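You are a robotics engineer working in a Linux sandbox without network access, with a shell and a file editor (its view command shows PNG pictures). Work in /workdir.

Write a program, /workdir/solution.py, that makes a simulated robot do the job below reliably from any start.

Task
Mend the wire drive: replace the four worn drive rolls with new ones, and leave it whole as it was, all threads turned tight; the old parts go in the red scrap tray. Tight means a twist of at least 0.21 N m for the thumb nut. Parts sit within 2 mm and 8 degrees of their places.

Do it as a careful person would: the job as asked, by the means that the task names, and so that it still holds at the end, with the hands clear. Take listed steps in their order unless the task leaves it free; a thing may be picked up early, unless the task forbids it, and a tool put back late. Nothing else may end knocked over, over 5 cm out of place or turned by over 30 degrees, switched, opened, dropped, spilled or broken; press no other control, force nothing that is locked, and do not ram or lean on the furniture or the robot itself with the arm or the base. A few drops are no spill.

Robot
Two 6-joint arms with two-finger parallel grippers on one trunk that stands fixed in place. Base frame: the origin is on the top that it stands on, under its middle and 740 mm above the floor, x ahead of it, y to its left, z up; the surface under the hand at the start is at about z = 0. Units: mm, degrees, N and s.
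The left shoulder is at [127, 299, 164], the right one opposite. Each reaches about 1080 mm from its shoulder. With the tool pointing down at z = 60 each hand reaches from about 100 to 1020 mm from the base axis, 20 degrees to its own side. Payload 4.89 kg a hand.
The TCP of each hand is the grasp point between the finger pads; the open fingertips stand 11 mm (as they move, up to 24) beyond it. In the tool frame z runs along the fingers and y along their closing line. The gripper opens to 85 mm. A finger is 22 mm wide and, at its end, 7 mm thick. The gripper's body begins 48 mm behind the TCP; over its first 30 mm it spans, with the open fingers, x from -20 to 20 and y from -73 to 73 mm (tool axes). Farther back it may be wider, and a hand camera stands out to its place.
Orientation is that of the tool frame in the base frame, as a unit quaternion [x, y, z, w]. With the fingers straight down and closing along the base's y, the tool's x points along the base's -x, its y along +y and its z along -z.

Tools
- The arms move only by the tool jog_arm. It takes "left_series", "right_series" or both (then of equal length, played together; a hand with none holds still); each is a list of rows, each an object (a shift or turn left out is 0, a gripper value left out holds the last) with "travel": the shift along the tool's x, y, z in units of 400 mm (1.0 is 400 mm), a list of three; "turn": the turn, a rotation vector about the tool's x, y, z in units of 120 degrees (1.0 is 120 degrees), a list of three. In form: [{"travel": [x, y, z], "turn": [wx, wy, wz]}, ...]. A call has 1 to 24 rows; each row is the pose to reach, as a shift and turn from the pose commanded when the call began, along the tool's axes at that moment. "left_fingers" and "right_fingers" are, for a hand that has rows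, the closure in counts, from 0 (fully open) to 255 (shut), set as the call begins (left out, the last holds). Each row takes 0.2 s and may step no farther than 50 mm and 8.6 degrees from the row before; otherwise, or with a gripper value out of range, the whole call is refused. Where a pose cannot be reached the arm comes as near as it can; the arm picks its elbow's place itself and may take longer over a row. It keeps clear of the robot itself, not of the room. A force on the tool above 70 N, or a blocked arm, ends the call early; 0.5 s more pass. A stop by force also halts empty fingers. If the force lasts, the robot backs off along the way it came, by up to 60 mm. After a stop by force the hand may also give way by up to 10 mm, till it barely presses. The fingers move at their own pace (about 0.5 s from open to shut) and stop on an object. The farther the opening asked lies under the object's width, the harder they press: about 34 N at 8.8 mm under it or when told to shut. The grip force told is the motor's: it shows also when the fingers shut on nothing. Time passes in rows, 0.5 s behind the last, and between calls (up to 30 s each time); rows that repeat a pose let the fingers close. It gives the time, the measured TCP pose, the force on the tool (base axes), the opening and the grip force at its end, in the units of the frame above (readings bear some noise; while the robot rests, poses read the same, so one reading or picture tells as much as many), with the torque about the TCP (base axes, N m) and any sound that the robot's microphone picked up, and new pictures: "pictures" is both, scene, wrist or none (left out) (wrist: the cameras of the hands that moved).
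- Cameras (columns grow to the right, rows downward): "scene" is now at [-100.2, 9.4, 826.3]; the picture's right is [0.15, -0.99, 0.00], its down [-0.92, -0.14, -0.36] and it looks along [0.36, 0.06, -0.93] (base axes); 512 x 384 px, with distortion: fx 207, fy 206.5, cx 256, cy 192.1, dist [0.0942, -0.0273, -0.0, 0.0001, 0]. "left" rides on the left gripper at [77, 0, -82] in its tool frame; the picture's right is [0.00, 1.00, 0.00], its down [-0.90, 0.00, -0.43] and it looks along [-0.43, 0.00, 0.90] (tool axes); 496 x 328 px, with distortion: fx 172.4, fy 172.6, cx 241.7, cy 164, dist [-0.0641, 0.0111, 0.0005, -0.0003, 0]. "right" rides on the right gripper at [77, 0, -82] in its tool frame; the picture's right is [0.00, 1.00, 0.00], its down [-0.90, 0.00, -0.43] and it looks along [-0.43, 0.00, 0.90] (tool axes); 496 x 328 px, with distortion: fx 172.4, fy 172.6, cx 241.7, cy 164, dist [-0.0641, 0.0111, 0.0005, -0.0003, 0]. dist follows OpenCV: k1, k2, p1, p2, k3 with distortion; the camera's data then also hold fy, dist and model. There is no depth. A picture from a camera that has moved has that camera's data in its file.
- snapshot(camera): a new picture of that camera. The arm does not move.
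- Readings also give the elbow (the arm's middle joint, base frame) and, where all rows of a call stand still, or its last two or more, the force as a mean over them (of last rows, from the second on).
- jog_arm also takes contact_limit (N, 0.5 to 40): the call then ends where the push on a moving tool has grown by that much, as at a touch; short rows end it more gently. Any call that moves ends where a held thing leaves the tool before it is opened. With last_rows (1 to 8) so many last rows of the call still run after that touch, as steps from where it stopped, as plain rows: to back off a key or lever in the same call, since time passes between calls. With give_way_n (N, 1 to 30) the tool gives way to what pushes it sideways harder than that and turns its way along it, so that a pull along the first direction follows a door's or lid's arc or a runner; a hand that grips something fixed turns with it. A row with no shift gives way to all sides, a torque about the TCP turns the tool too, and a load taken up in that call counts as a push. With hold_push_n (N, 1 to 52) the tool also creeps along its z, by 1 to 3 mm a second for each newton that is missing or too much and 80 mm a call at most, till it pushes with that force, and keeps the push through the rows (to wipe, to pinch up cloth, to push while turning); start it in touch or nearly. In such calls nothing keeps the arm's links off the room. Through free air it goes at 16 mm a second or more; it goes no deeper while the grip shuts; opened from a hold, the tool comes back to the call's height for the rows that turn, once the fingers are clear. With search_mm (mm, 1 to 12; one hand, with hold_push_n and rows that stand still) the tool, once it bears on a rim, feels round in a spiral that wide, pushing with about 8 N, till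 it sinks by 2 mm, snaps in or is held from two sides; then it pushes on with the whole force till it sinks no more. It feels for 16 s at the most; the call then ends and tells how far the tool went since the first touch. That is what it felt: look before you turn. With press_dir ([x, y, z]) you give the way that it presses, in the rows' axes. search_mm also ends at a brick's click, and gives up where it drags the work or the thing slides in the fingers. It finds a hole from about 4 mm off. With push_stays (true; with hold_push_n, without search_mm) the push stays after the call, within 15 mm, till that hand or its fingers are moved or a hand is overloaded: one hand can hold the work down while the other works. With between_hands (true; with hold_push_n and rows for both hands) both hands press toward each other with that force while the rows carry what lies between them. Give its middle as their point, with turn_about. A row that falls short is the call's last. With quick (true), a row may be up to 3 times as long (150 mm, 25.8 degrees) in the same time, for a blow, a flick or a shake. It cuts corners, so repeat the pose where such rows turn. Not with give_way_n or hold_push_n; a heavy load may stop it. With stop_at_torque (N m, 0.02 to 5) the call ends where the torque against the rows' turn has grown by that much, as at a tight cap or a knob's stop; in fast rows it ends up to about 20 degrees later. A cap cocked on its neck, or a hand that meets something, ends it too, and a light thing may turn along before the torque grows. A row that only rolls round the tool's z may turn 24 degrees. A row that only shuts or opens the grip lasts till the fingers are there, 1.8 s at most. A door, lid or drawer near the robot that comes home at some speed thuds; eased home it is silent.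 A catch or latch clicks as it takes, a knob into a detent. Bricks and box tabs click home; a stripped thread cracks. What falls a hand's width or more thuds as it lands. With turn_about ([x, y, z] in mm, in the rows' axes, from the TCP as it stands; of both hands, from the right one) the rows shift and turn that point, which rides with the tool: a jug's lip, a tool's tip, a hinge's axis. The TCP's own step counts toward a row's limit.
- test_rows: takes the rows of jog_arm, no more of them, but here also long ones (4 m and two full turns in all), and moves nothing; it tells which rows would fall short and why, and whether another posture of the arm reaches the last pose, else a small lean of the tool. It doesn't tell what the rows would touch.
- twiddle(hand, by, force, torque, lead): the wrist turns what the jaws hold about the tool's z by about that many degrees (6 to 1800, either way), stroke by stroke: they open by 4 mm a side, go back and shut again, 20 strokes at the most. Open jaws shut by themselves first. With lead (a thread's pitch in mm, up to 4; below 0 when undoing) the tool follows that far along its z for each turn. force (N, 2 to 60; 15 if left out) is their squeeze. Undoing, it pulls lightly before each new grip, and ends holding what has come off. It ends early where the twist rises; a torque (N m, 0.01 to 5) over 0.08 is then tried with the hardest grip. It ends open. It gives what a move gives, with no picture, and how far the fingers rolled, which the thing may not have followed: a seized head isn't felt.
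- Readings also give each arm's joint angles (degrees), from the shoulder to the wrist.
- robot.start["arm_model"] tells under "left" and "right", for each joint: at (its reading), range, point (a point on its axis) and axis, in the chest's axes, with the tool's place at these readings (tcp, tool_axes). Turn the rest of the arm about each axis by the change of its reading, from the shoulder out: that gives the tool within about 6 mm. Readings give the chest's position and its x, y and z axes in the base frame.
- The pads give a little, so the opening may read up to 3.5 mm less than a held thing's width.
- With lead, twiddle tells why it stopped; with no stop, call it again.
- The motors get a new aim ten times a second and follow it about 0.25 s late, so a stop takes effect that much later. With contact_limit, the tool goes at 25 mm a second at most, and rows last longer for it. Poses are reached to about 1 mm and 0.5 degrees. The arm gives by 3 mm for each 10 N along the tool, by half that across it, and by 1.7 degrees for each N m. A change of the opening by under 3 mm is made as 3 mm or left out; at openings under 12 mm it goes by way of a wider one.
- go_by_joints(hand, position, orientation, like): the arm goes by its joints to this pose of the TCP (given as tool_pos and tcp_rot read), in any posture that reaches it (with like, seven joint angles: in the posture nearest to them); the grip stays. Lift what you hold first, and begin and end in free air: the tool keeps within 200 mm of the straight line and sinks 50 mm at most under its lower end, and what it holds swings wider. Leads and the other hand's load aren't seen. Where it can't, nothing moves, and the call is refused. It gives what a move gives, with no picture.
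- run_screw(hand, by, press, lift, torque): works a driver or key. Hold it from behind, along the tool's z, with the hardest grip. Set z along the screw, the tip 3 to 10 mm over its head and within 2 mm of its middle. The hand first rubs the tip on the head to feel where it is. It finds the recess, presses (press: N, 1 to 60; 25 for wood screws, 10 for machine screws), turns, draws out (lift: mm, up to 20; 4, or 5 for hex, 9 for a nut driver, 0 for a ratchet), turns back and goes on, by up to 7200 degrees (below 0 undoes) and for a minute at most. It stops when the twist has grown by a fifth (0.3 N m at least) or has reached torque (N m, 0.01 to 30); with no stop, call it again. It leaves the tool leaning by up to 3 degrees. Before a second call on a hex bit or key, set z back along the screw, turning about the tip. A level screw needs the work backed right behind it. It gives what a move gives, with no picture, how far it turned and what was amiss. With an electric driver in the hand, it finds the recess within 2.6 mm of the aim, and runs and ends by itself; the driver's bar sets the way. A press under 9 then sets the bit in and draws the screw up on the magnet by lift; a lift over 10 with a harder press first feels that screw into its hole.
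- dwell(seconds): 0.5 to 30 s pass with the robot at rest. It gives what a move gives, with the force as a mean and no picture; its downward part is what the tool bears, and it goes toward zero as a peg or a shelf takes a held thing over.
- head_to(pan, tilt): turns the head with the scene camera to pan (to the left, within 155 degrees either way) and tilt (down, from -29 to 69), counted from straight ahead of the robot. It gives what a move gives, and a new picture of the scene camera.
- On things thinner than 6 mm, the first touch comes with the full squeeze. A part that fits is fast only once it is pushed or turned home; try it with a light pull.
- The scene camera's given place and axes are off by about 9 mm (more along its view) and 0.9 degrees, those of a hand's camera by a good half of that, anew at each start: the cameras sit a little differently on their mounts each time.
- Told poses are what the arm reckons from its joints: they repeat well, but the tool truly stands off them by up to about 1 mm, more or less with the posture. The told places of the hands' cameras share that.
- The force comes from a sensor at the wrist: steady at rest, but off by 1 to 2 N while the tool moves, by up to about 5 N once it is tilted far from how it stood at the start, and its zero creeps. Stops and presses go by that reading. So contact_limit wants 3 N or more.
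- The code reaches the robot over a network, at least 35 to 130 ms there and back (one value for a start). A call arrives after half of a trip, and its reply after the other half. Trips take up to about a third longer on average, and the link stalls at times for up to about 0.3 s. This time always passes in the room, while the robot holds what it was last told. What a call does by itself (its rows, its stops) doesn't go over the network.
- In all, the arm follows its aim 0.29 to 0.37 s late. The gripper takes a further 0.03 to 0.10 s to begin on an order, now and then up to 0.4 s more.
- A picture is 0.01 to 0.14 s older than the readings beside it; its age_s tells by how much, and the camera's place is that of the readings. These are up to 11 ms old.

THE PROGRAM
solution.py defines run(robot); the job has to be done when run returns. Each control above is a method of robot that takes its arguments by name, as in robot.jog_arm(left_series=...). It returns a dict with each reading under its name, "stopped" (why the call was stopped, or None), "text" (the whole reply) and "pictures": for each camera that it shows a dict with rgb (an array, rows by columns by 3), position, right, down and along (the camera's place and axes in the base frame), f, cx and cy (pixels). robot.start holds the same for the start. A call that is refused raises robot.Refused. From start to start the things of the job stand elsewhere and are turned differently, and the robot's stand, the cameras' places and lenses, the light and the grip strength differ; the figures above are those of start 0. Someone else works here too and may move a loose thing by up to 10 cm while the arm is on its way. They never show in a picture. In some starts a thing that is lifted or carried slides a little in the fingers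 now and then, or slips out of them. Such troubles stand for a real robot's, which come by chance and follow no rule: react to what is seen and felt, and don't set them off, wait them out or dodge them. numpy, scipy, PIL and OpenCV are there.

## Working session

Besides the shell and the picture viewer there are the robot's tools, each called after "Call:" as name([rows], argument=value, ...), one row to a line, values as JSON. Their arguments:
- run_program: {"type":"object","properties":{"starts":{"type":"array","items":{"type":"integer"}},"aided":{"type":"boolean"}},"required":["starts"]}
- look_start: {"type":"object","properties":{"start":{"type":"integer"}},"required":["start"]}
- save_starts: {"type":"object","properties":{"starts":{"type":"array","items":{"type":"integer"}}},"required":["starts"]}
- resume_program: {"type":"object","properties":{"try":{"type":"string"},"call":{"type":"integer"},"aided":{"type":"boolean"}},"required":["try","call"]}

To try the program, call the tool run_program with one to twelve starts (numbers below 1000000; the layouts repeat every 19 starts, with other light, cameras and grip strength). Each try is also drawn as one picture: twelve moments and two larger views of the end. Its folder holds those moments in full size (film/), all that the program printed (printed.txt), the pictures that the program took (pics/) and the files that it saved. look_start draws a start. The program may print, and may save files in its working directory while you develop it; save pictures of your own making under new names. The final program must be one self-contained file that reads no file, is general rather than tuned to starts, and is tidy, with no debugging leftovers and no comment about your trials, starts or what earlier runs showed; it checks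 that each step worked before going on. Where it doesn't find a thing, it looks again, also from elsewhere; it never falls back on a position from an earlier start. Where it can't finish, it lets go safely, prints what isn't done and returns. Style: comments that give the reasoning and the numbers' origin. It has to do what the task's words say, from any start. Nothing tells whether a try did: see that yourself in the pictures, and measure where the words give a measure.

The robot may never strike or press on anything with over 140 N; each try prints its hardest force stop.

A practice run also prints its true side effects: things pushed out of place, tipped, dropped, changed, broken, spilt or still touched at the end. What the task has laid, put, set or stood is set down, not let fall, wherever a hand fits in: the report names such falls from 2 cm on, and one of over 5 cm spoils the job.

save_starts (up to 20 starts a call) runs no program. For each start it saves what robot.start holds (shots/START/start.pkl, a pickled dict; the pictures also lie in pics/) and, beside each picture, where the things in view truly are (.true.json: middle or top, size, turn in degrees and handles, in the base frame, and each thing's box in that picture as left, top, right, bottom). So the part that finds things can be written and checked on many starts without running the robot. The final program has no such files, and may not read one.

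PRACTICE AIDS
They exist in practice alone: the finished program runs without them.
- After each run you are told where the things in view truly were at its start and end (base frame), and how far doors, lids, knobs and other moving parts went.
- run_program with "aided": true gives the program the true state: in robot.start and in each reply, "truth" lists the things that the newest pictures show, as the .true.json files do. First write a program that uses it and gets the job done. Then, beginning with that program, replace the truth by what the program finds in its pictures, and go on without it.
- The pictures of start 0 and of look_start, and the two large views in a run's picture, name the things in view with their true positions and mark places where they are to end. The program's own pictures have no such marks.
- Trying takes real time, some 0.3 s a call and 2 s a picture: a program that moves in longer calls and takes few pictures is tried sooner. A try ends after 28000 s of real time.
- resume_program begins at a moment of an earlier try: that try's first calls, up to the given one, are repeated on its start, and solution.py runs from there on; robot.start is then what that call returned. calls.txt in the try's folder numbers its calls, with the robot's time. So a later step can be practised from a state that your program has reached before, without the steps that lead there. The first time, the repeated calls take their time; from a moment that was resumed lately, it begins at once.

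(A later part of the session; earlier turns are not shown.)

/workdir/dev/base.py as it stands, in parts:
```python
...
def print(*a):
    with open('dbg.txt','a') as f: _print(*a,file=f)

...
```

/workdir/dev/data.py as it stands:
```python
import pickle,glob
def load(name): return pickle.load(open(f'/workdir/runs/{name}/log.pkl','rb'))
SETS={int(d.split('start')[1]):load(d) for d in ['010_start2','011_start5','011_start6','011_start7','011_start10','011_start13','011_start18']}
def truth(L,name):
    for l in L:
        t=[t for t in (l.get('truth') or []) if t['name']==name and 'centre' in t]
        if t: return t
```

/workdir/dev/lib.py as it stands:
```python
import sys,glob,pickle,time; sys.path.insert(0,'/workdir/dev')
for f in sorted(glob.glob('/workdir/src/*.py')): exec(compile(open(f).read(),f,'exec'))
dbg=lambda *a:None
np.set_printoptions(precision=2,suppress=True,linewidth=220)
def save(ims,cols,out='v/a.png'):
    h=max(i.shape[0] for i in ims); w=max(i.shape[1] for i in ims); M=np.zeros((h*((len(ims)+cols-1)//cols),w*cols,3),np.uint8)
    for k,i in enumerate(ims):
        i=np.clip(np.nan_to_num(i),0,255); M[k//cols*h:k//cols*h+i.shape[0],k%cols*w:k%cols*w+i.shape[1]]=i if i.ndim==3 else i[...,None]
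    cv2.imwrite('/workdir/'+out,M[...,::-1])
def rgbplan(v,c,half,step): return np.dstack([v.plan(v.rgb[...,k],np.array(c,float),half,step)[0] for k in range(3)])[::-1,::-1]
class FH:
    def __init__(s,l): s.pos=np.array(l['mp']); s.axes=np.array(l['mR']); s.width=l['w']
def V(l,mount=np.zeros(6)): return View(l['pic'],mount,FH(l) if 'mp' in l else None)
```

View /workdir/runs/012_start13/film.png

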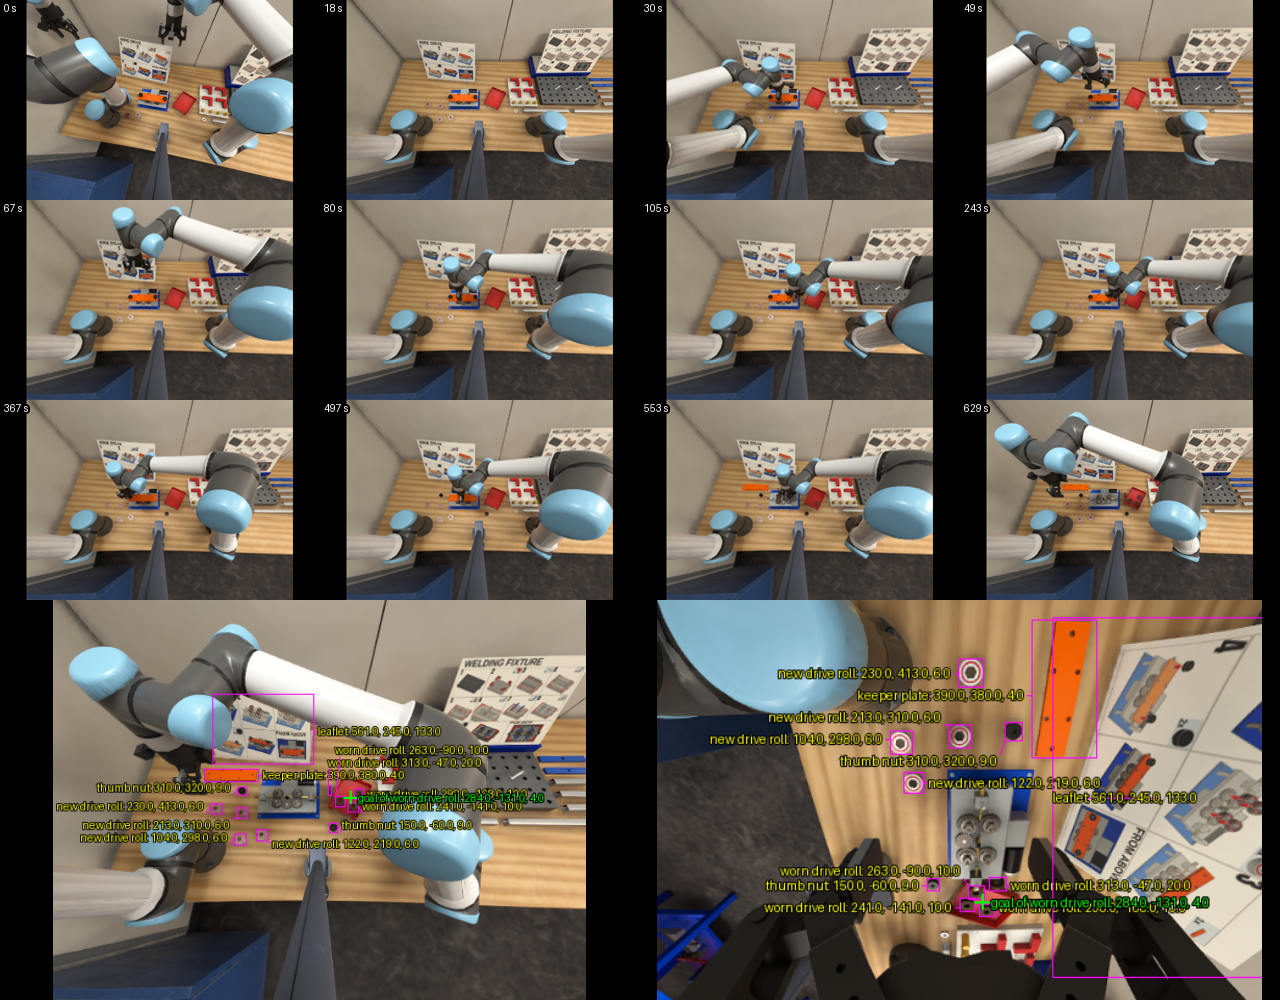

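```bash
cd /workdir && cat > dev/t9.py <<'E'
from lib import *
from data import *
L=load('012_start13')
ims=[cv2.resize(np.array(L[k]['pic']['rgb']),None,fx=1.6,fy=1.6,interpolation=cv2.INTER_CUBIC) for k in (24,25,26,27)]
save(ims,2)
for k in (24,25,26):
    print([(t['name'],t['centre'],t.get('yaw'),t.get('size')) for t in L[k]['truth'] if t['name'].startswith('worn') and 'centre' in t])
print(L[25]['truth'][0])
E
cd dev && python t9.py
```

```text
[('worn drive roll', [298.0, -168.0, 10.0], -25.0, [40.0, 40.0, 12.0]), ('worn drive roll', [241.0, -141.0, 10.0], -21.0, [40.0, 40.0, 12.0]), ('worn drive roll', [311.0, -47.0, 20.0], 3.0, [40.0, 40.0, 12.0]), ('worn drive roll', [263.0, -90.0, 10.0], -25.0, [40.0, 40.0, 12.0])]
[('worn drive roll', [298.0, -168.0, 10.0], -25.0, [40.0, 40.0, 12.0]), ('worn drive roll', [241.0, -141.0, 10.0], -21.0, [40.0, 40.0, 12.0]), ('worn drive roll', [313.0, -47.0, 20.0], 3.0, [40.0, 40.0, 12.0]), ('worn drive roll', [263.0, -90.0, 10.0], -25.0, [40.0, 40.0, 12.0])]
[('worn drive roll', [298.0, -168.0, 10.0], -25.0, [40.0, 40.0, 12.0]), ('worn drive roll', [241.0, -141.0, 10.0], -21.0, [40.0, 40.0, 12.0]), ('worn drive roll', [313.0, -47.0, 20.0], 3.0, [40.0, 40.0, 12.0]), ('worn drive roll', [263.0, -90.0, 10.0], -25.0, [40.0, 40.0, 12.0])]
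{'name': 'new drive roll', 'centre': [213.0, 310.0, 6.0], 'size': [40.0, 40.0, 12.0], 'yaw': -86.0, 'tilt': 0, 'foot_top_z': [0.0, 12.0]}
```

View /workdir/v/a.png

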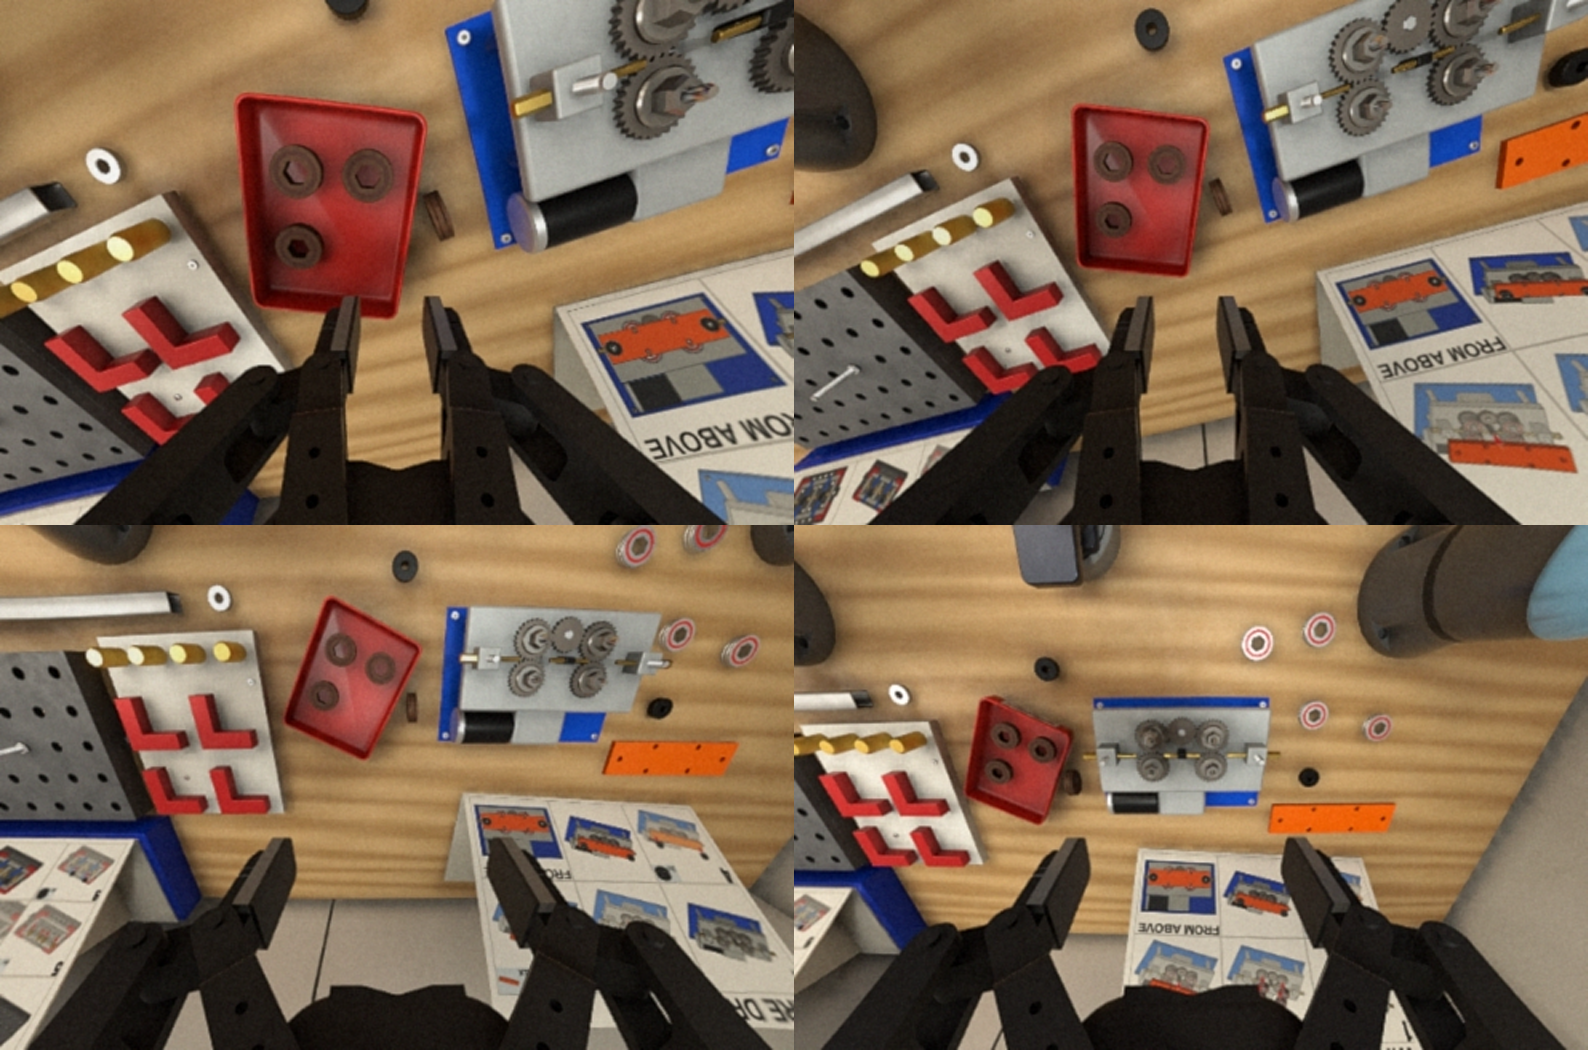

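```bash
cd /workdir && grep STOP runs/012_start0/dbg.txt | cut -c200-; grep STOP runs/012_start13/dbg.txt | cut -c300-;  grep STOP runs/012_start6/dbg.txt | cut -c300-; grep "held\|seat" runs/012_start0/dbg.txt | cut -c1-150; cat summ.py; python summ.py 0 1 2 3 4 5 6 7 8 9 10 11 12 13 14 15 16 17 18 | cut -c1-260
```

```text
p_force: 0.1 | left_joint angles: [88.8, -4.7, 0.0, 21.1, 16.3, 89.8, -1.0] | left_elbow: [52.1, 455.0, 588.0] | right_tool_pos: [95.9, 279.1, 52.2] | right_tcp_rot: [0.991, 0.001, -0.136, -0.001] | right_ft_force: [-0.3, -1.0, 0.6] | right_ft_torque: [0.16, -0.08, 0.0] | right_grip_width: 40.0 | right_grasp_force: 29.7 | right_joint angles: [70.8, 37.7, 0.0, 84.0, 116.6, 75.3, -109.9] | right_elbow: [139.1, -171.9, 499.9] | right hand out of reach, approached as far as the arm can: row 3 (row 3: the arm would meet the robot's body; short by 5.0 mm and 0.0 degrees) | right joints allow a turn about the tool's z of: [0.0, 0.0] | chest position: [0.1, 0.0, 163.9] | chest axes: [[1.0, 0.0, 0.0], [0.0, 1.0, 0.0], [0.0, 0.0, 1.0]] | head pan, tilt: [-0.1, 66.0]
 | left_elbow: [52.9, 450.0, 588.0] | right_tool_pos: [312.1, -90.2, 149.1] | right_tcp_rot: [0.174, 0.985, 0.003, 0.0] | right_ft_force: [0.1, 0.5, 0.7] | right_ft_torque: [-0.09, 0.0, 0.0] | right_grip_width: 30.0 | right_grasp_force: 0.2 | right_joint angles: [33.5, -6.6, 0.0, 126.5, 120.1, 89.6, 53.6] | right_elbow: [14.9, -440.9, 586.0] | right joints allow a turn about the tool's z of: [120.0, -220.0] | chest position: [-0.0, 0.2, 164.1] | chest axes: [[1.0, 0.0, 0.0], [0.0, 1.0, 0.0], [0.0, 0.0, 1.0]] | head pan, tilt: [0.1, 66.0] | stopped in row 6 (right hand): the held thing left the tool; the commanded pose is now the measured one
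0, 0.1] | left_elbow: [53.0, 453.0, 588.1] | right_tool_pos: [100.5, -159.7, 61.1] | right_tcp_rot: [-0.706, 0.708, -0.001, -0.001] | right_ft_force: [-0.3, -0.4, -0.4] | right_ft_torque: [0.07, -0.07, -0.01] | right_grip_width: 46.4 | right_grasp_force: 0.1 | right_joint angles: [50.6, -24.6, 0.0, 153.7, 129.0, 90.0, -39.3] | right_elbow: [-58.0, -553.0, 550.1] | right joints allow a turn about the tool's z of: [210.0, -130.0] | chest position: [0.1, -0.1, 164.0] | chest axes: [[1.0, 0.0, 0.0], [0.0, 1.0, 0.0], [0.0, 0.0, 1.0]] | head pan, tilt: [-0.1, 66.1] | stopped in row 4 (right hand): the held thing left the tool; the commanded pose is now the measured one
  twiddle [250.   27.8 138.2] 30.0 it has come off its thread and is still held [0.0, 1.0, 0.0], [0.0, 0.0, 1.0]] | head pan, tilt: [-0.1, 66.0] | fin
  twiddle [250.4 211.6 138.9] 30.0 it has come off its thread and is still held [0.0, 1.0, 0.0], [0.0, 0.0, 1.0]] | head pan, tilt: [-0.1, 66.0] | fin
  held [ 0.15  0.32 12.23] 0.26 0.63 moved [ 0.24  0.32 -0.57]
  held [ 0.83  0.36 12.48] 1.36 0.49 moved [0.68 0.04 0.25]
  seat new roll (0, 0, 0) [-0.62  0.23  8.81] 0.16 [0.6, 1.0, -0.6]
  held [ 0.45 -0.36 12.06] 0.45 0.24 moved [ 0.03 -0.36 -0.54]
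  held [ 0.34 -0.36 12.26] -3.55 0.15 moved [-0.11  0.    0.2 ]
  seat new roll (0, 0, 0) [-0.01  0.14  0.24] -0.04 [-0.3, -0.3, 1.5]
  held [-1.41  0.03 15.04] 0.87 15.56 moved [0.15 0.03 0.12]
import pickle,json,sys
for s in map(int,sys.argv[1:]):
    d=pickle.load(open(f'shots/{s}/start.pkl','rb'))
    T={}
    for c in ['scene','left','right']:
        for t in json.load(open(f'shots/{s}/pics/000_{c}.true.json'))['things']:
            if 'centre' in t: T[(t['name'],tuple(t['centre']))]=t
    print('==',s,'L',d['left_tool_pos'],'R',d['right_tool_pos'],d['head pan, tilt'],d['chest position'], d['pictures']['left']['f'], d['pictures']['scene']['f'],d['pictures']['left']['rgb'].shape)
    for (n,c),t in sorted(T.items()):
        if n!='worn drive roll': print('  ',n,c,t['size'],t['yaw'])
    print('   worn',[c for (n,c) in T if n=='worn drive roll'])
== 0 L [394.0, 452.8, 330.1] R [386.2, 45.1, 326.4] [8.9, 68.7] [0.1, 0.0, 163.9] 172.4 207.0 (328, 496, 3)
   keeper plate (250.0, 120.0, 91.0) [216.0, 56.0, 8.0] -90.0
   leaflet (516.0, 205.0, 133.0) [420.0, 193.0, 265.0] -95.0
   new drive roll (107.0, 124.0, 6.0) [40.0, 40.0, 12.0] -97.0
   new drive roll (141.0, 250.0, 6.0) [40.0, 40.0, 12.0] -27.0
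   new drive roll (197.0, 342.0, 6.0) [40.0, 40.0, 12.0] -4.0
   new drive roll (297.0, 377.0, 6.0) [40.0, 40.0, 12.0] -66.0
   red scrap tray (183.0, -111.0, 15.0) [130.0, 170.0, 30.0] -93.0
   thumb nut (250.0, 28.0, 104.0) [30.0, 30.0, 18.0] -90.0
   thumb nut (250.0, 212.0, 104.0) [30.0, 30.0, 18.0] -90.0
   worn [(229.0, 158.0, 80.0), (229.0, 82.0, 80.0), (270.0, 158.0, 80.0), (270.0, 82.0, 80.0)]
== 1 L [536.1, 567.7, 379.9] R [387.7, -20.8, 371.4] [9.9, 67.0] [0.1, 0.2, 163.9] 172.4 193.5 (328, 496, 3)
   keeper plate (250.0, 70.0, 91.0) [216.0, 56.0, 8.0] -90.0
   leaflet (553.0, 18.0, 133.0) [420.0, 193.0, 265.0] -98.0
   new drive roll (108.0, 80.0, 6.0) [40.0, 40.0, 12.0] 176.0
   new drive roll (197.0, 337.0, 6.0) [40.0, 40.0, 12.0] 61.0
   new drive roll (275.0, 242.0, 6.0) [40.0, 40.0, 12.0] 112.0
   new drive roll (370.0, 340.0, 6.0) [40.0, 40.0, 12.0] 108.0
   red scrap tray (199.0, -157.0, 15.0) [130.0, 170.0, 30.0] -56.0
   thumb nut (250.0, -22.0, 104.0) [30.0, 30.0, 18.0] -90.0
   thumb nut (250.0, 162.0, 104.0) [30.0, 30.0, 18.0] -90.0
   worn [(229.0, 108.0, 80.0), (229.0, 32.0, 80.0), (270.0, 108.0, 80.0), (270.0, 32.0, 80.0)]
== 2 L [474.5, 420.5, 316.1] R [463.2, -103.1, 392.7] [17.4, 56.1] [0.1, -0.1, 164.1] 172.4 228.8 (328, 496, 3)
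   keeper plate (300.0, 70.0, 91.0) [216.0, 56.0, 8.0] -90.0
   leaflet (563.0, 4.0, 133.0) [420.0, 193.0, 265.0] -85.0
   new drive roll (179.0, 159.0, 6.0) [40.0, 40.0, 12.0] 89.0
   new drive roll (198.0, 262.0, 6.0) [40.0, 40.0, 12.0] -127.0
   new drive roll (287.0, 304.0, 6.0) [40.0, 40.0, 12.0] -165.0
   new drive roll (450.0, 327.0, 6.0) [40.0, 40.0, 12.0] 68.0
   red scrap tray (307.0, -184.0, 15.0) [130.0, 170.0, 30.0] -109.0
   thumb nut (300.0, -22.0, 104.0) [30.0, 30.0, 18.0] -90.0
   thumb nut (300.0, 162.0, 104.0) [30.0, 30.0, 18.0] -90.0
   worn [(279.0, 108.0, 80.0), (279.0, 32.0, 80.0), (320.0, 108.0, 80.0), (320.0, 32.0, 80.0)]
== 3 L [570.8, 410.2, 350.8] R [555.0, -81.9, 369.3] [4.6, 66.5] [0.1, -0.2, 163.9] 172.4 247.0 (328, 496, 3)
   corner block (482.0, -355.0, 22.0) [74.0, 74.0, 36.0] -90.0
   keeper plate (300.0, 70.0, 91.0) [216.0, 56.0, 8.0] -90.0
   leaflet (563.0, 123.0, 133.0) [420.0, 193.0, 265.0] -79.0
   new drive roll (119.0, 151.0, 6.0) [40.0, 40.0, 12.0] -176.0
   new drive roll (161.0, 69.0, 6.0) [40.0, 40.0, 12.0] -85.0
   new drive roll (321.0, 291.0, 6.0) [40.0, 40.0, 12.0] 99.0
   new drive roll (387.0, 348.0, 6.0) [40.0, 40.0, 12.0] -67.0
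   thumb nut (300.0, -22.0, 104.0) [30.0, 30.0, 18.0] -90.0
   thumb nut (300.0, 162.0, 104.0) [30.0, 30.0, 18.0] -90.0
   worn [(279.0, 108.0, 80.0), (279.0, 32.0, 80.0), (320.0, 108.0, 80.0), (320.0, 32.0, 80.0)]
== 4 L [544.2, 135.7, 296.3] R [606.5, -317.9, 317.1] [-5.1, 66.1] [-0.1, 0.0, 163.8] 172.4 248.9 (328, 496, 3)
   corner block (377.0, -455.0, 22.0) [74.0, 74.0, 36.0] -90.0
   corner block (482.0, -560.0, 22.0) [74.0, 74.0, 36.0] -90.0
   corner block (482.0, -455.0, 22.0) [74.0, 74.0, 36.0] -90.0
   keeper plate (300.0, -30.0, 91.0) [216.0, 56.0, 8.0] -90.0
   leaflet (584.0, -109.0, 133.0) [420.0, 193.0, 265.0] -92.0
   new drive roll (135.0, -14.0, 6.0) [40.0, 40.0, 12.0] 65.0
   new drive roll (147.0, 252.0, 6.0) [40.0, 40.0, 12.0] -21.0
   new drive roll (197.0, -86.0, 6.0) [40.0, 40.0, 12.0] 125.0
   new drive roll (285.0, 220.0, 6.0) [40.0, 40.0, 12.0] 169.0
   red scrap tray (341.0, -280.0, 15.0) [130.0, 170.0, 30.0] -76.0
   stop pin (290.0, -424.0, 30.0) [24.0, 24.0, 52.0] 90.0
   thumb nut (300.0, -122.0, 104.0) [30.0, 30.0, 18.0] -90.0
   thumb nut (300.0, 62.0, 104.0) [30.0, 30.0, 18.0] -90.0
   worn [(279.0, 8.0, 80.0), (280.0, -68.0, 80.0)]
== 5 L [461.6, 110.7, 366.6] R [627.1, -405.5, 347.4] [0.7, 64.8] [0.1, -0.1, 164.2] 172.4 254.2 (328, 496, 3)
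   corner block (377.0, -455.0, 22.0) [74.0, 74.0, 36.0] -90.0
   corner block (482.0, -560.0, 22.0) [74.0, 74.0, 36.0] -90.0
   corner block (482.0, -455.0, 22.0) [74.0, 74.0, 36.0] -90.0
   keeper plate (300.0, -30.0, 91.0) [216.0, 56.0, 8.0] -90.0
   leaflet (577.0, -139.0, 133.0) [420.0, 193.0, 265.0] -93.0
   new drive roll (156.0, 224.0, 6.0) [40.0, 40.0, 12.0] -99.0
   new drive roll (178.0, 82.0, 6.0) [40.0, 40.0, 12.0] 82.0
   new drive roll (215.0, -38.0, 6.0) [40.0, 40.0, 12.0] -71.0
   new drive roll (403.0, 153.0, 6.0) [40.0, 40.0, 12.0] 111.0
   thumb nut (300.0, -122.0, 104.0) [30.0, 30.0, 18.0] -90.0
   thumb nut (300.0, 62.0, 104.0) [30.0, 30.0, 18.0] -90.0
   worn [(279.0, 8.0, 80.0), (279.0, -68.0, 80.0), (320.0, 8.0, 80.0), (320.0, -68.0, 80.0)]
== 6 L [429.0, 562.4, 322.8] R [388.4, -11.8, 380.5] [13.5, 63.0] [0.1, -0.1, 164.0] 172.4 226.9 (328, 496, 3)
   keeper plate (300.0, 120.0, 91.0) [216.0, 56.0, 8.0] -90.0
   leaflet (528.0, 110.0, 133.0) [420.0, 193.0, 265.0] -87.0
   new drive roll (129.0, 166.0, 6.0) [40.0, 40.0, 12.0] -122.0
   new drive roll (296.0, 447.0, 6.0) [40.0, 40.0, 12.0] 170.0
   new drive roll (335.0, 303.0, 6.0) [40.0, 40.0, 12.0] -90.0
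   new drive roll (490.0, 385.0, 6.0) [40.0, 40.0, 12.0] -150.0
   red scrap tray (254.0, -97.0, 15.0) [130.0, 170.0, 30.0] -78.0
   stop pin (290.0, -274.0, 30.0) [24.0, 24.0, 52.0] 90.0
   thumb nut (300.0, 28.0, 104.0) [30.0, 30.0, 18.0] -90.0
   thumb nut (300.0, 212.0, 104.0) [30.0, 30.0, 18.0] -90.0
   worn [(279.0, 158.0, 80.0), (279.0, 82.0, 80.0), (320.0, 158.0, 80.0), (320.0, 82.0, 80.0)]
== 7 L [546.7, 126.6, 290.3] R [515.3, -222.1, 366.3] [-14.0, 67.0] [-0.1, -0.1, 163.8] 172.4 225.4 (328, 496, 3)
   corner block (377.0, -455.0, 22.0) [74.0, 74.0, 36.0] -90.0
   corner block (482.0, -455.0, 22.0) [74.0, 74.0, 36.0] -90.0
   keeper plate (300.0, -30.0, 91.0) [216.0, 56.0, 8.0] -90.0
   leaflet (599.0, -71.0, 133.0) [420.0, 193.0, 265.0] -94.0
   new drive roll (107.0, 39.0, 6.0) [40.0, 40.0, 12.0] -125.0
   new drive roll (329.0, 203.0, 6.0) [40.0, 40.0, 12.0] -1.0
   new drive roll (436.0, 142.0, 6.0) [40.0, 40.0, 12.0] 179.0
   new drive roll (446.0, 71.0, 6.0) [40.0, 40.0, 12.0] -146.0
   red scrap tray (311.0, -261.0, 15.0) [130.0, 170.0, 30.0] -116.0
   thumb nut (300.0, -122.0, 104.0) [30.0, 30.0, 18.0] -90.0
   thumb nut (300.0, 62.0, 104.0) [30.0, 30.0, 18.0] -90.0
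   worn [(279.0, 8.0, 80.0), (279.0, -68.0, 80.0), (320.0, 8.0, 80.0), (320.0, -68.0, 80.0)]
== 8 L [498.9, 384.1, 289.2] R [388.2, -2.3, 352.4] [8.1, 61.0] [-0.0, 0.1, 164.0] 172.4 247.4 (328, 496, 3)
   keeper plate (300.0, 120.0, 91.0) [216.0, 56.0, 8.0] -90.0
   leaflet (571.0, 0.0, 133.0) [420.0, 193.0, 265.0] -94.0
   new drive roll (146.0, 151.0, 6.0) [40.0, 40.0, 12.0] -98.0
   new drive roll (185.0, 72.0, 6.0) [40.0, 40.0, 12.0] 50.0
   new drive roll (384.0, 301.0, 6.0) [40.0, 40.0, 12.0] -105.0
   new drive roll (385.0, 386.0, 6.0) [40.0, 40.0, 12.0] -116.0
   red scrap tray (302.0, -94.0, 15.0) [130.0, 170.0, 30.0] -98.0
   stop pin (290.0, -274.0, 30.0) [24.0, 24.0, 52.0] 90.0
   thumb nut (300.0, 28.0, 104.0) [30.0, 30.0, 18.0] -90.0
   thumb nut (300.0, 212.0, 104.0) [30.0, 30.0, 18.0] -90.0
   worn [(279.0, 158.0, 80.0), (279.0, 82.0, 80.0), (320.0, 158.0, 80.0), (320.0, 82.0, 80.0)]
== 9 L [468.6, 625.8, 310.8] R [473.6, 39.8, 386.7] [18.5, 64.3] [-0.1, -0.1, 164.0] 172.4 228.1 (328, 496, 3)
   keeper plate (250.0, 120.0, 91.0) [216.0, 56.0, 8.0] -90.0
   leaflet (534.0, 115.0, 133.0) [420.0, 193.0, 265.0] -89.0
   new drive roll (145.0, 124.0, 6.0) [40.0, 40.0, 12.0] 68.0
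   new drive roll (153.0, 317.0, 6.0) [40.0, 40.0, 12.0] -37.0
   new drive roll (326.0, 294.0, 6.0) [40.0, 40.0, 12.0] -159.0
   new drive roll (335.0, 403.0, 6.0) [40.0, 40.0, 12.0] 26.0
   red scrap tray (318.0, -131.0, 15.0) [130.0, 170.0, 30.0] -88.0
   thumb nut (250.0, 28.0, 104.0) [30.0, 30.0, 18.0] -90.0
   thumb nut (250.0, 212.0, 104.0) [30.0, 30.0, 18.0] -90.0
   worn [(229.0, 158.0, 80.0), (229.0, 82.0, 80.0), (270.0, 158.0, 80.0), (270.0, 82.0, 80.0)]
== 10 L [452.1, 332.6, 380.1] R [555.7, -76.8, 347.4] [6.2, 65.8] [0.2, 0.1, 164.0] 172.4 218.4 (328, 496, 3)
   corner block (482.0, -355.0, 22.0) [74.0, 74.0, 36.0] -90.0
   keeper plate (300.0, 70.0, 91.0) [216.0, 56.0, 8.0] -90.0
   leaflet (615.0, 118.0, 133.0) [420.0, 193.0, 265.0] -93.0
   new drive roll (96.0, 251.0, 6.0) [40.0, 40.0, 12.0] -46.0
   new drive roll (199.0, 80.0, 6.0) [40.0, 40.0, 12.0] -41.0
   new drive roll (323.0, 367.0, 6.0) [40.0, 40.0, 12.0] 45.0
   new drive roll (462.0, 157.0, 6.0) [40.0, 40.0, 12.0] -119.0
   red scrap tray (282.0, -153.0, 15.0) [130.0, 170.0, 30.0] -82.0
   thumb nut (300.0, -22.0, 104.0) [30.0, 30.0, 18.0] -90.0
   thumb nut (300.0, 162.0, 104.0) [30.0, 30.0, 18.0] -90.0
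   worn [(279.0, 108.0, 80.0), (279.0, 32.0, 80.0), (320.0, 108.0, 80.0), (320.0, 32.0, 80.0)]
== 11 L [611.4, 185.2, 313.7] R [497.4, -259.4, 382.8] [-11.3, 60.6] [0.0, -0.0, 164.0] 172.4 185.0 (328, 496, 3)
   corner block (377.0, -455.0, 22.0) [74.0, 74.0, 36.0] -90.0
   corner block (482.0, -455.0, 22.0) [74.0, 74.0, 36.0] -90.0
   keeper plate (300.0, -30.0, 91.0) [216.0, 56.0, 8.0] -90.0
   leaflet (590.0, -93.0, 133.0) [420.0, 193.0, 265.0] -97.0
   new drive roll (148.0, 234.0, 6.0) [40.0, 40.0, 12.0] -163.0
   new drive roll (165.0, 7.0, 6.0) [40.0, 40.0, 12.0] -178.0
   new drive roll (280.0, 196.0, 6.0) [40.0, 40.0, 12.0] -97.0
   new drive roll (374.0, 197.0, 6.0) [40.0, 40.0, 12.0] 115.0
   stop pin (290.0, -424.0, 30.0) [24.0, 24.0, 52.0] 90.0
   thumb nut (300.0, -122.0, 104.0) [30.0, 30.0, 18.0] -90.0
   thumb nut (300.0, 62.0, 104.0) [30.0, 30.0, 18.0] -90.0
   worn [(279.0, 8.0, 80.0), (279.0, -68.0, 80.0), (320.0, 8.0, 80.0), (320.0, -68.0, 80.0)]
== 12 L [585.0, 485.2, 319.0] R [387.9, -23.9, 372.0] [8.3, 66.8] [-0.2, -0.1, 164.2] 172.4 241.7 (328, 496, 3)
   keeper plate (250.0, 70.0, 91.0) [216.0, 56.0, 8.0] -90.0
   leaflet (547.0, 177.0, 133.0) [420.0, 193.0, 265.0] -98.0
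   new drive roll (114.0, 82.0, 6.0) [40.0, 40.0, 12.0] -23.0
   new drive roll (195.0, 337.0, 6.0) [40.0, 40.0, 12.0] 30.0
   new drive roll (292.0, 282.0, 6.0) [40.0, 40.0, 12.0] 80.0
   new drive roll (370.0, 318.0, 6.0) [40.0, 40.0, 12.0] -104.0
   red scrap tray (204.0, -170.0, 15.0) [130.0, 170.0, 30.0] -100.0
   thumb nut (250.0, -22.0, 104.0) [30.0, 30.0, 18.0] -90.0
   thumb nut (250.0, 162.0, 104.0) [30.0, 30.0, 18.0] -90.0
   worn [(229.0, 108.0, 80.0), (229.0, 32.0, 80.0), (270.0, 108.0, 80.0), (270.0, 32.0, 80.0)]
== 13 L [408.1, 617.5, 387.0] R [473.5, 39.4, 386.7] [9.8, 65.2] [-0.0, 0.2, 164.1] 172.4 204.3 (328, 496, 3)
   keeper plate (250.0, 120.0, 91.0) [216.0, 56.0, 8.0] -90.0
   leaflet (561.0, 245.0, 133.0) [420.0, 193.0, 265.0] -94.0
   new drive roll (104.0, 298.0, 6.0) [40.0, 40.0, 12.0] 170.0
   new drive roll (122.0, 219.0, 6.0) [40.0, 40.0, 12.0] -159.0
   new drive roll (213.0, 310.0, 6.0) [40.0, 40.0, 12.0] -86.0
   new drive roll (230.0, 413.0, 6.0) [40.0, 40.0, 12.0] -149.0
   thumb nut (250.0, 28.0, 104.0) [30.0, 30.0, 18.0] -90.0
   thumb nut (250.0, 212.0, 104.0) [30.0, 30.0, 18.0] -90.0
   worn [(229.0, 158.0, 80.0), (229.0, 82.0, 80.0), (270.0, 158.0, 80.0), (270.0, 82.0, 80.0)]
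== 14 L [516.3, 474.0, 329.1] R [555.1, -82.2, 313.4] [-2.8, 65.8] [0.1, 0.1, 164.1] 172.4 197.7 (328, 496, 3)
   corner block (377.0, -355.0, 22.0) [74.0, 74.0, 36.0] -90.0
   corner block (482.0, -355.0, 22.0) [74.0, 74.0, 36.0] -90.0
   keeper plate (300.0, 70.0, 91.0) [216.0, 56.0, 8.0] -90.0
   leaflet (627.0, 3.0, 133.0) [420.0, 193.0, 265.0] -88.0
   new drive roll (147.0, 232.0, 6.0) [40.0, 40.0, 12.0] -168.0
   new drive roll (386.0, 301.0, 6.0) [40.0, 40.0, 12.0] 144.0
   new drive roll (499.0, 265.0, 6.0) [40.0, 40.0, 12.0] -46.0
   red scrap tray (260.0, -192.0, 15.0) [130.0, 170.0, 30.0] -74.0
   thumb nut (300.0, -22.0, 104.0) [30.0, 30.0, 18.0] -90.0
   thumb nut (300.0, 162.0, 104.0) [30.0, 30.0, 18.0] -90.0
   worn [(279.0, 108.0, 80.0), (279.0, 32.0, 80.0), (320.0, 108.0, 80.0), (320.0, 32.0, 80.0)]
== 15 L [546.0, 130.3, 361.2] R [620.7, -401.2, 320.0] [-9.9, 64.1] [0.0, 0.0, 163.9] 172.4 211.4 (328, 496, 3)
   corner block (377.0, -455.0, 22.0) [74.0, 74.0, 36.0] -90.0
   corner block (482.0, -560.0, 22.0) [74.0, 74.0, 36.0] -90.0
   corner block (482.0, -455.0, 22.0) [74.0, 74.0, 36.0] -90.0
   keeper plate (300.0, -30.0, 91.0) [216.0, 56.0, 8.0] -90.0
   leaflet (603.0, -71.0, 133.0) [420.0, 193.0, 265.0] -89.0
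   new drive roll (142.0, -62.0, 6.0) [40.0, 40.0, 12.0] -96.0
   new drive roll (350.0, 142.0, 6.0) [40.0, 40.0, 12.0] 151.0
   new drive roll (388.0, 251.0, 6.0) [40.0, 40.0, 12.0] 163.0
   new drive roll (514.0, 221.0, 6.0) [40.0, 40.0, 12.0] -81.0
   thumb nut (300.0, -122.0, 104.0) [30.0, 30.0, 18.0] -90.0
   thumb nut (300.0, 62.0, 104.0) [30.0, 30.0, 18.0] -90.0
   worn [(279.0, 8.0, 80.0), (279.0, -68.0, 80.0), (320.0, 8.0, 80.0), (320.0, -68.0, 80.0)]
== 16 L [461.3, 318.5, 370.3] R [619.2, -230.3, 320.3] [10.8, 67.4] [0.0, 0.0, 164.2] 172.4 240.3 (328, 496, 3)
   corner block (377.0, -405.0, 22.0) [74.0, 74.0, 36.0] -90.0
   corner block (482.0, -510.0, 22.0) [74.0, 74.0, 36.0] -90.0
   corner block (482.0, -405.0, 22.0) [74.0, 74.0, 36.0] -90.0
   keeper plate (300.0, 20.0, 91.0) [216.0, 56.0, 8.0] -90.0
   leaflet (604.0, 28.0, 133.0) [420.0, 193.0, 265.0] -91.0
   new drive roll (192.0, 241.0, 6.0) [40.0, 40.0, 12.0] -36.0
   new drive roll (271.0, 245.0, 6.0) [40.0, 40.0, 12.0] -165.0
   new drive roll (382.0, 210.0, 6.0) [40.0, 40.0, 12.0] 175.0
   new drive roll (435.0, 352.0, 6.0) [40.0, 40.0, 12.0] -33.0
   thumb nut (300.0, -72.0, 104.0) [30.0, 30.0, 18.0] -90.0
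   thumb nut (300.0, 112.0, 104.0) [30.0, 30.0, 18.0] -90.0
   worn [(279.0, 58.0, 80.0), (279.0, -18.0, 80.0), (320.0, 58.0, 80.0), (320.0, -18.0, 80.0)]
== 17 L [527.9, 189.7, 349.3] R [494.9, -264.5, 349.6] [-18.4, 61.7] [0.0, -0.1, 163.9] 172.4 210.7 (328, 496, 3)
   corner block (377.0, -455.0, 22.0) [74.0, 74.0, 36.0] -90.0
   corner block (482.0, -455.0, 22.0) [74.0, 74.0, 36.0] -90.0
   keeper plate (300.0, -30.0, 91.0) [216.0, 56.0, 8.0] -90.0
   leaflet (589.0, -114.0, 133.0) [420.0, 193.0, 265.0] -86.0
   new drive roll (110.0, 14.0, 6.0) [40.0, 40.0, 12.0] -163.0
   new drive roll (308.0, 158.0, 6.0) [40.0, 40.0, 12.0] -27.0
   new drive roll (418.0, 165.0, 6.0) [40.0, 40.0, 12.0] 56.0
   new drive roll (428.0, 247.0, 6.0) [40.0, 40.0, 12.0] 103.0
   stop pin (290.0, -424.0, 30.0) [24.0, 24.0, 52.0] 90.0
   thumb nut (300.0, -122.0, 104.0) [30.0, 30.0, 18.0] -90.0
   thumb nut (300.0, 62.0, 104.0) [30.0, 30.0, 18.0] -90.0
   worn [(279.0, 8.0, 80.0), (279.0, -68.0, 80.0), (320.0, 8.0, 80.0), (320.0, -68.0, 80.0)]
== 18 L [546.8, 126.1, 345.8] R [554.9, -347.0, 308.2] [-5.8, 63.0] [0.1, 0.1, 164.0] 172.4 248.5 (328, 496, 3)
   corner block (327.0, -610.0, 22.0) [74.0, 74.0, 36.0] -90.0
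   corner block (327.0, -505.0, 22.0) [74.0, 74.0, 36.0] -90.0
   corner block (432.0, -610.0, 22.0) [74.0, 74.0, 36.0] -90.0
   corner block (432.0, -505.0, 22.0) [74.0, 74.0, 36.0] -90.0
   keeper plate (250.0, -80.0, 91.0) [216.0, 56.0, 8.0] -90.0
   leaflet (547.0, -111.0, 133.0) [420.0, 193.0, 265.0] -90.0
   new drive roll (142.0, 169.0, 6.0) [40.0, 40.0, 12.0] -30.0
   new drive roll (251.0, 187.0, 6.0) [40.0, 40.0, 12.0] -16.0
   new drive roll (293.0, 262.0, 6.0) [40.0, 40.0, 12.0] -63.0
   new drive roll (402.0, 180.0, 6.0) [40.0, 40.0, 12.0] 146.0
   red scrap tray (260.0, -326.0, 15.0) [130.0, 170.0, 30.0] -113.0
   thumb nut (250.0, -172.0, 104.0) [30.0, 30.0, 18.0] -90.0
   thumb nut (250.0, 12.0, 104.0) [30.0, 30.0, 18.0] -90.0
   worn [(230.0, -42.0, 80.0), (230.0, -118.0, 80.0)]
```

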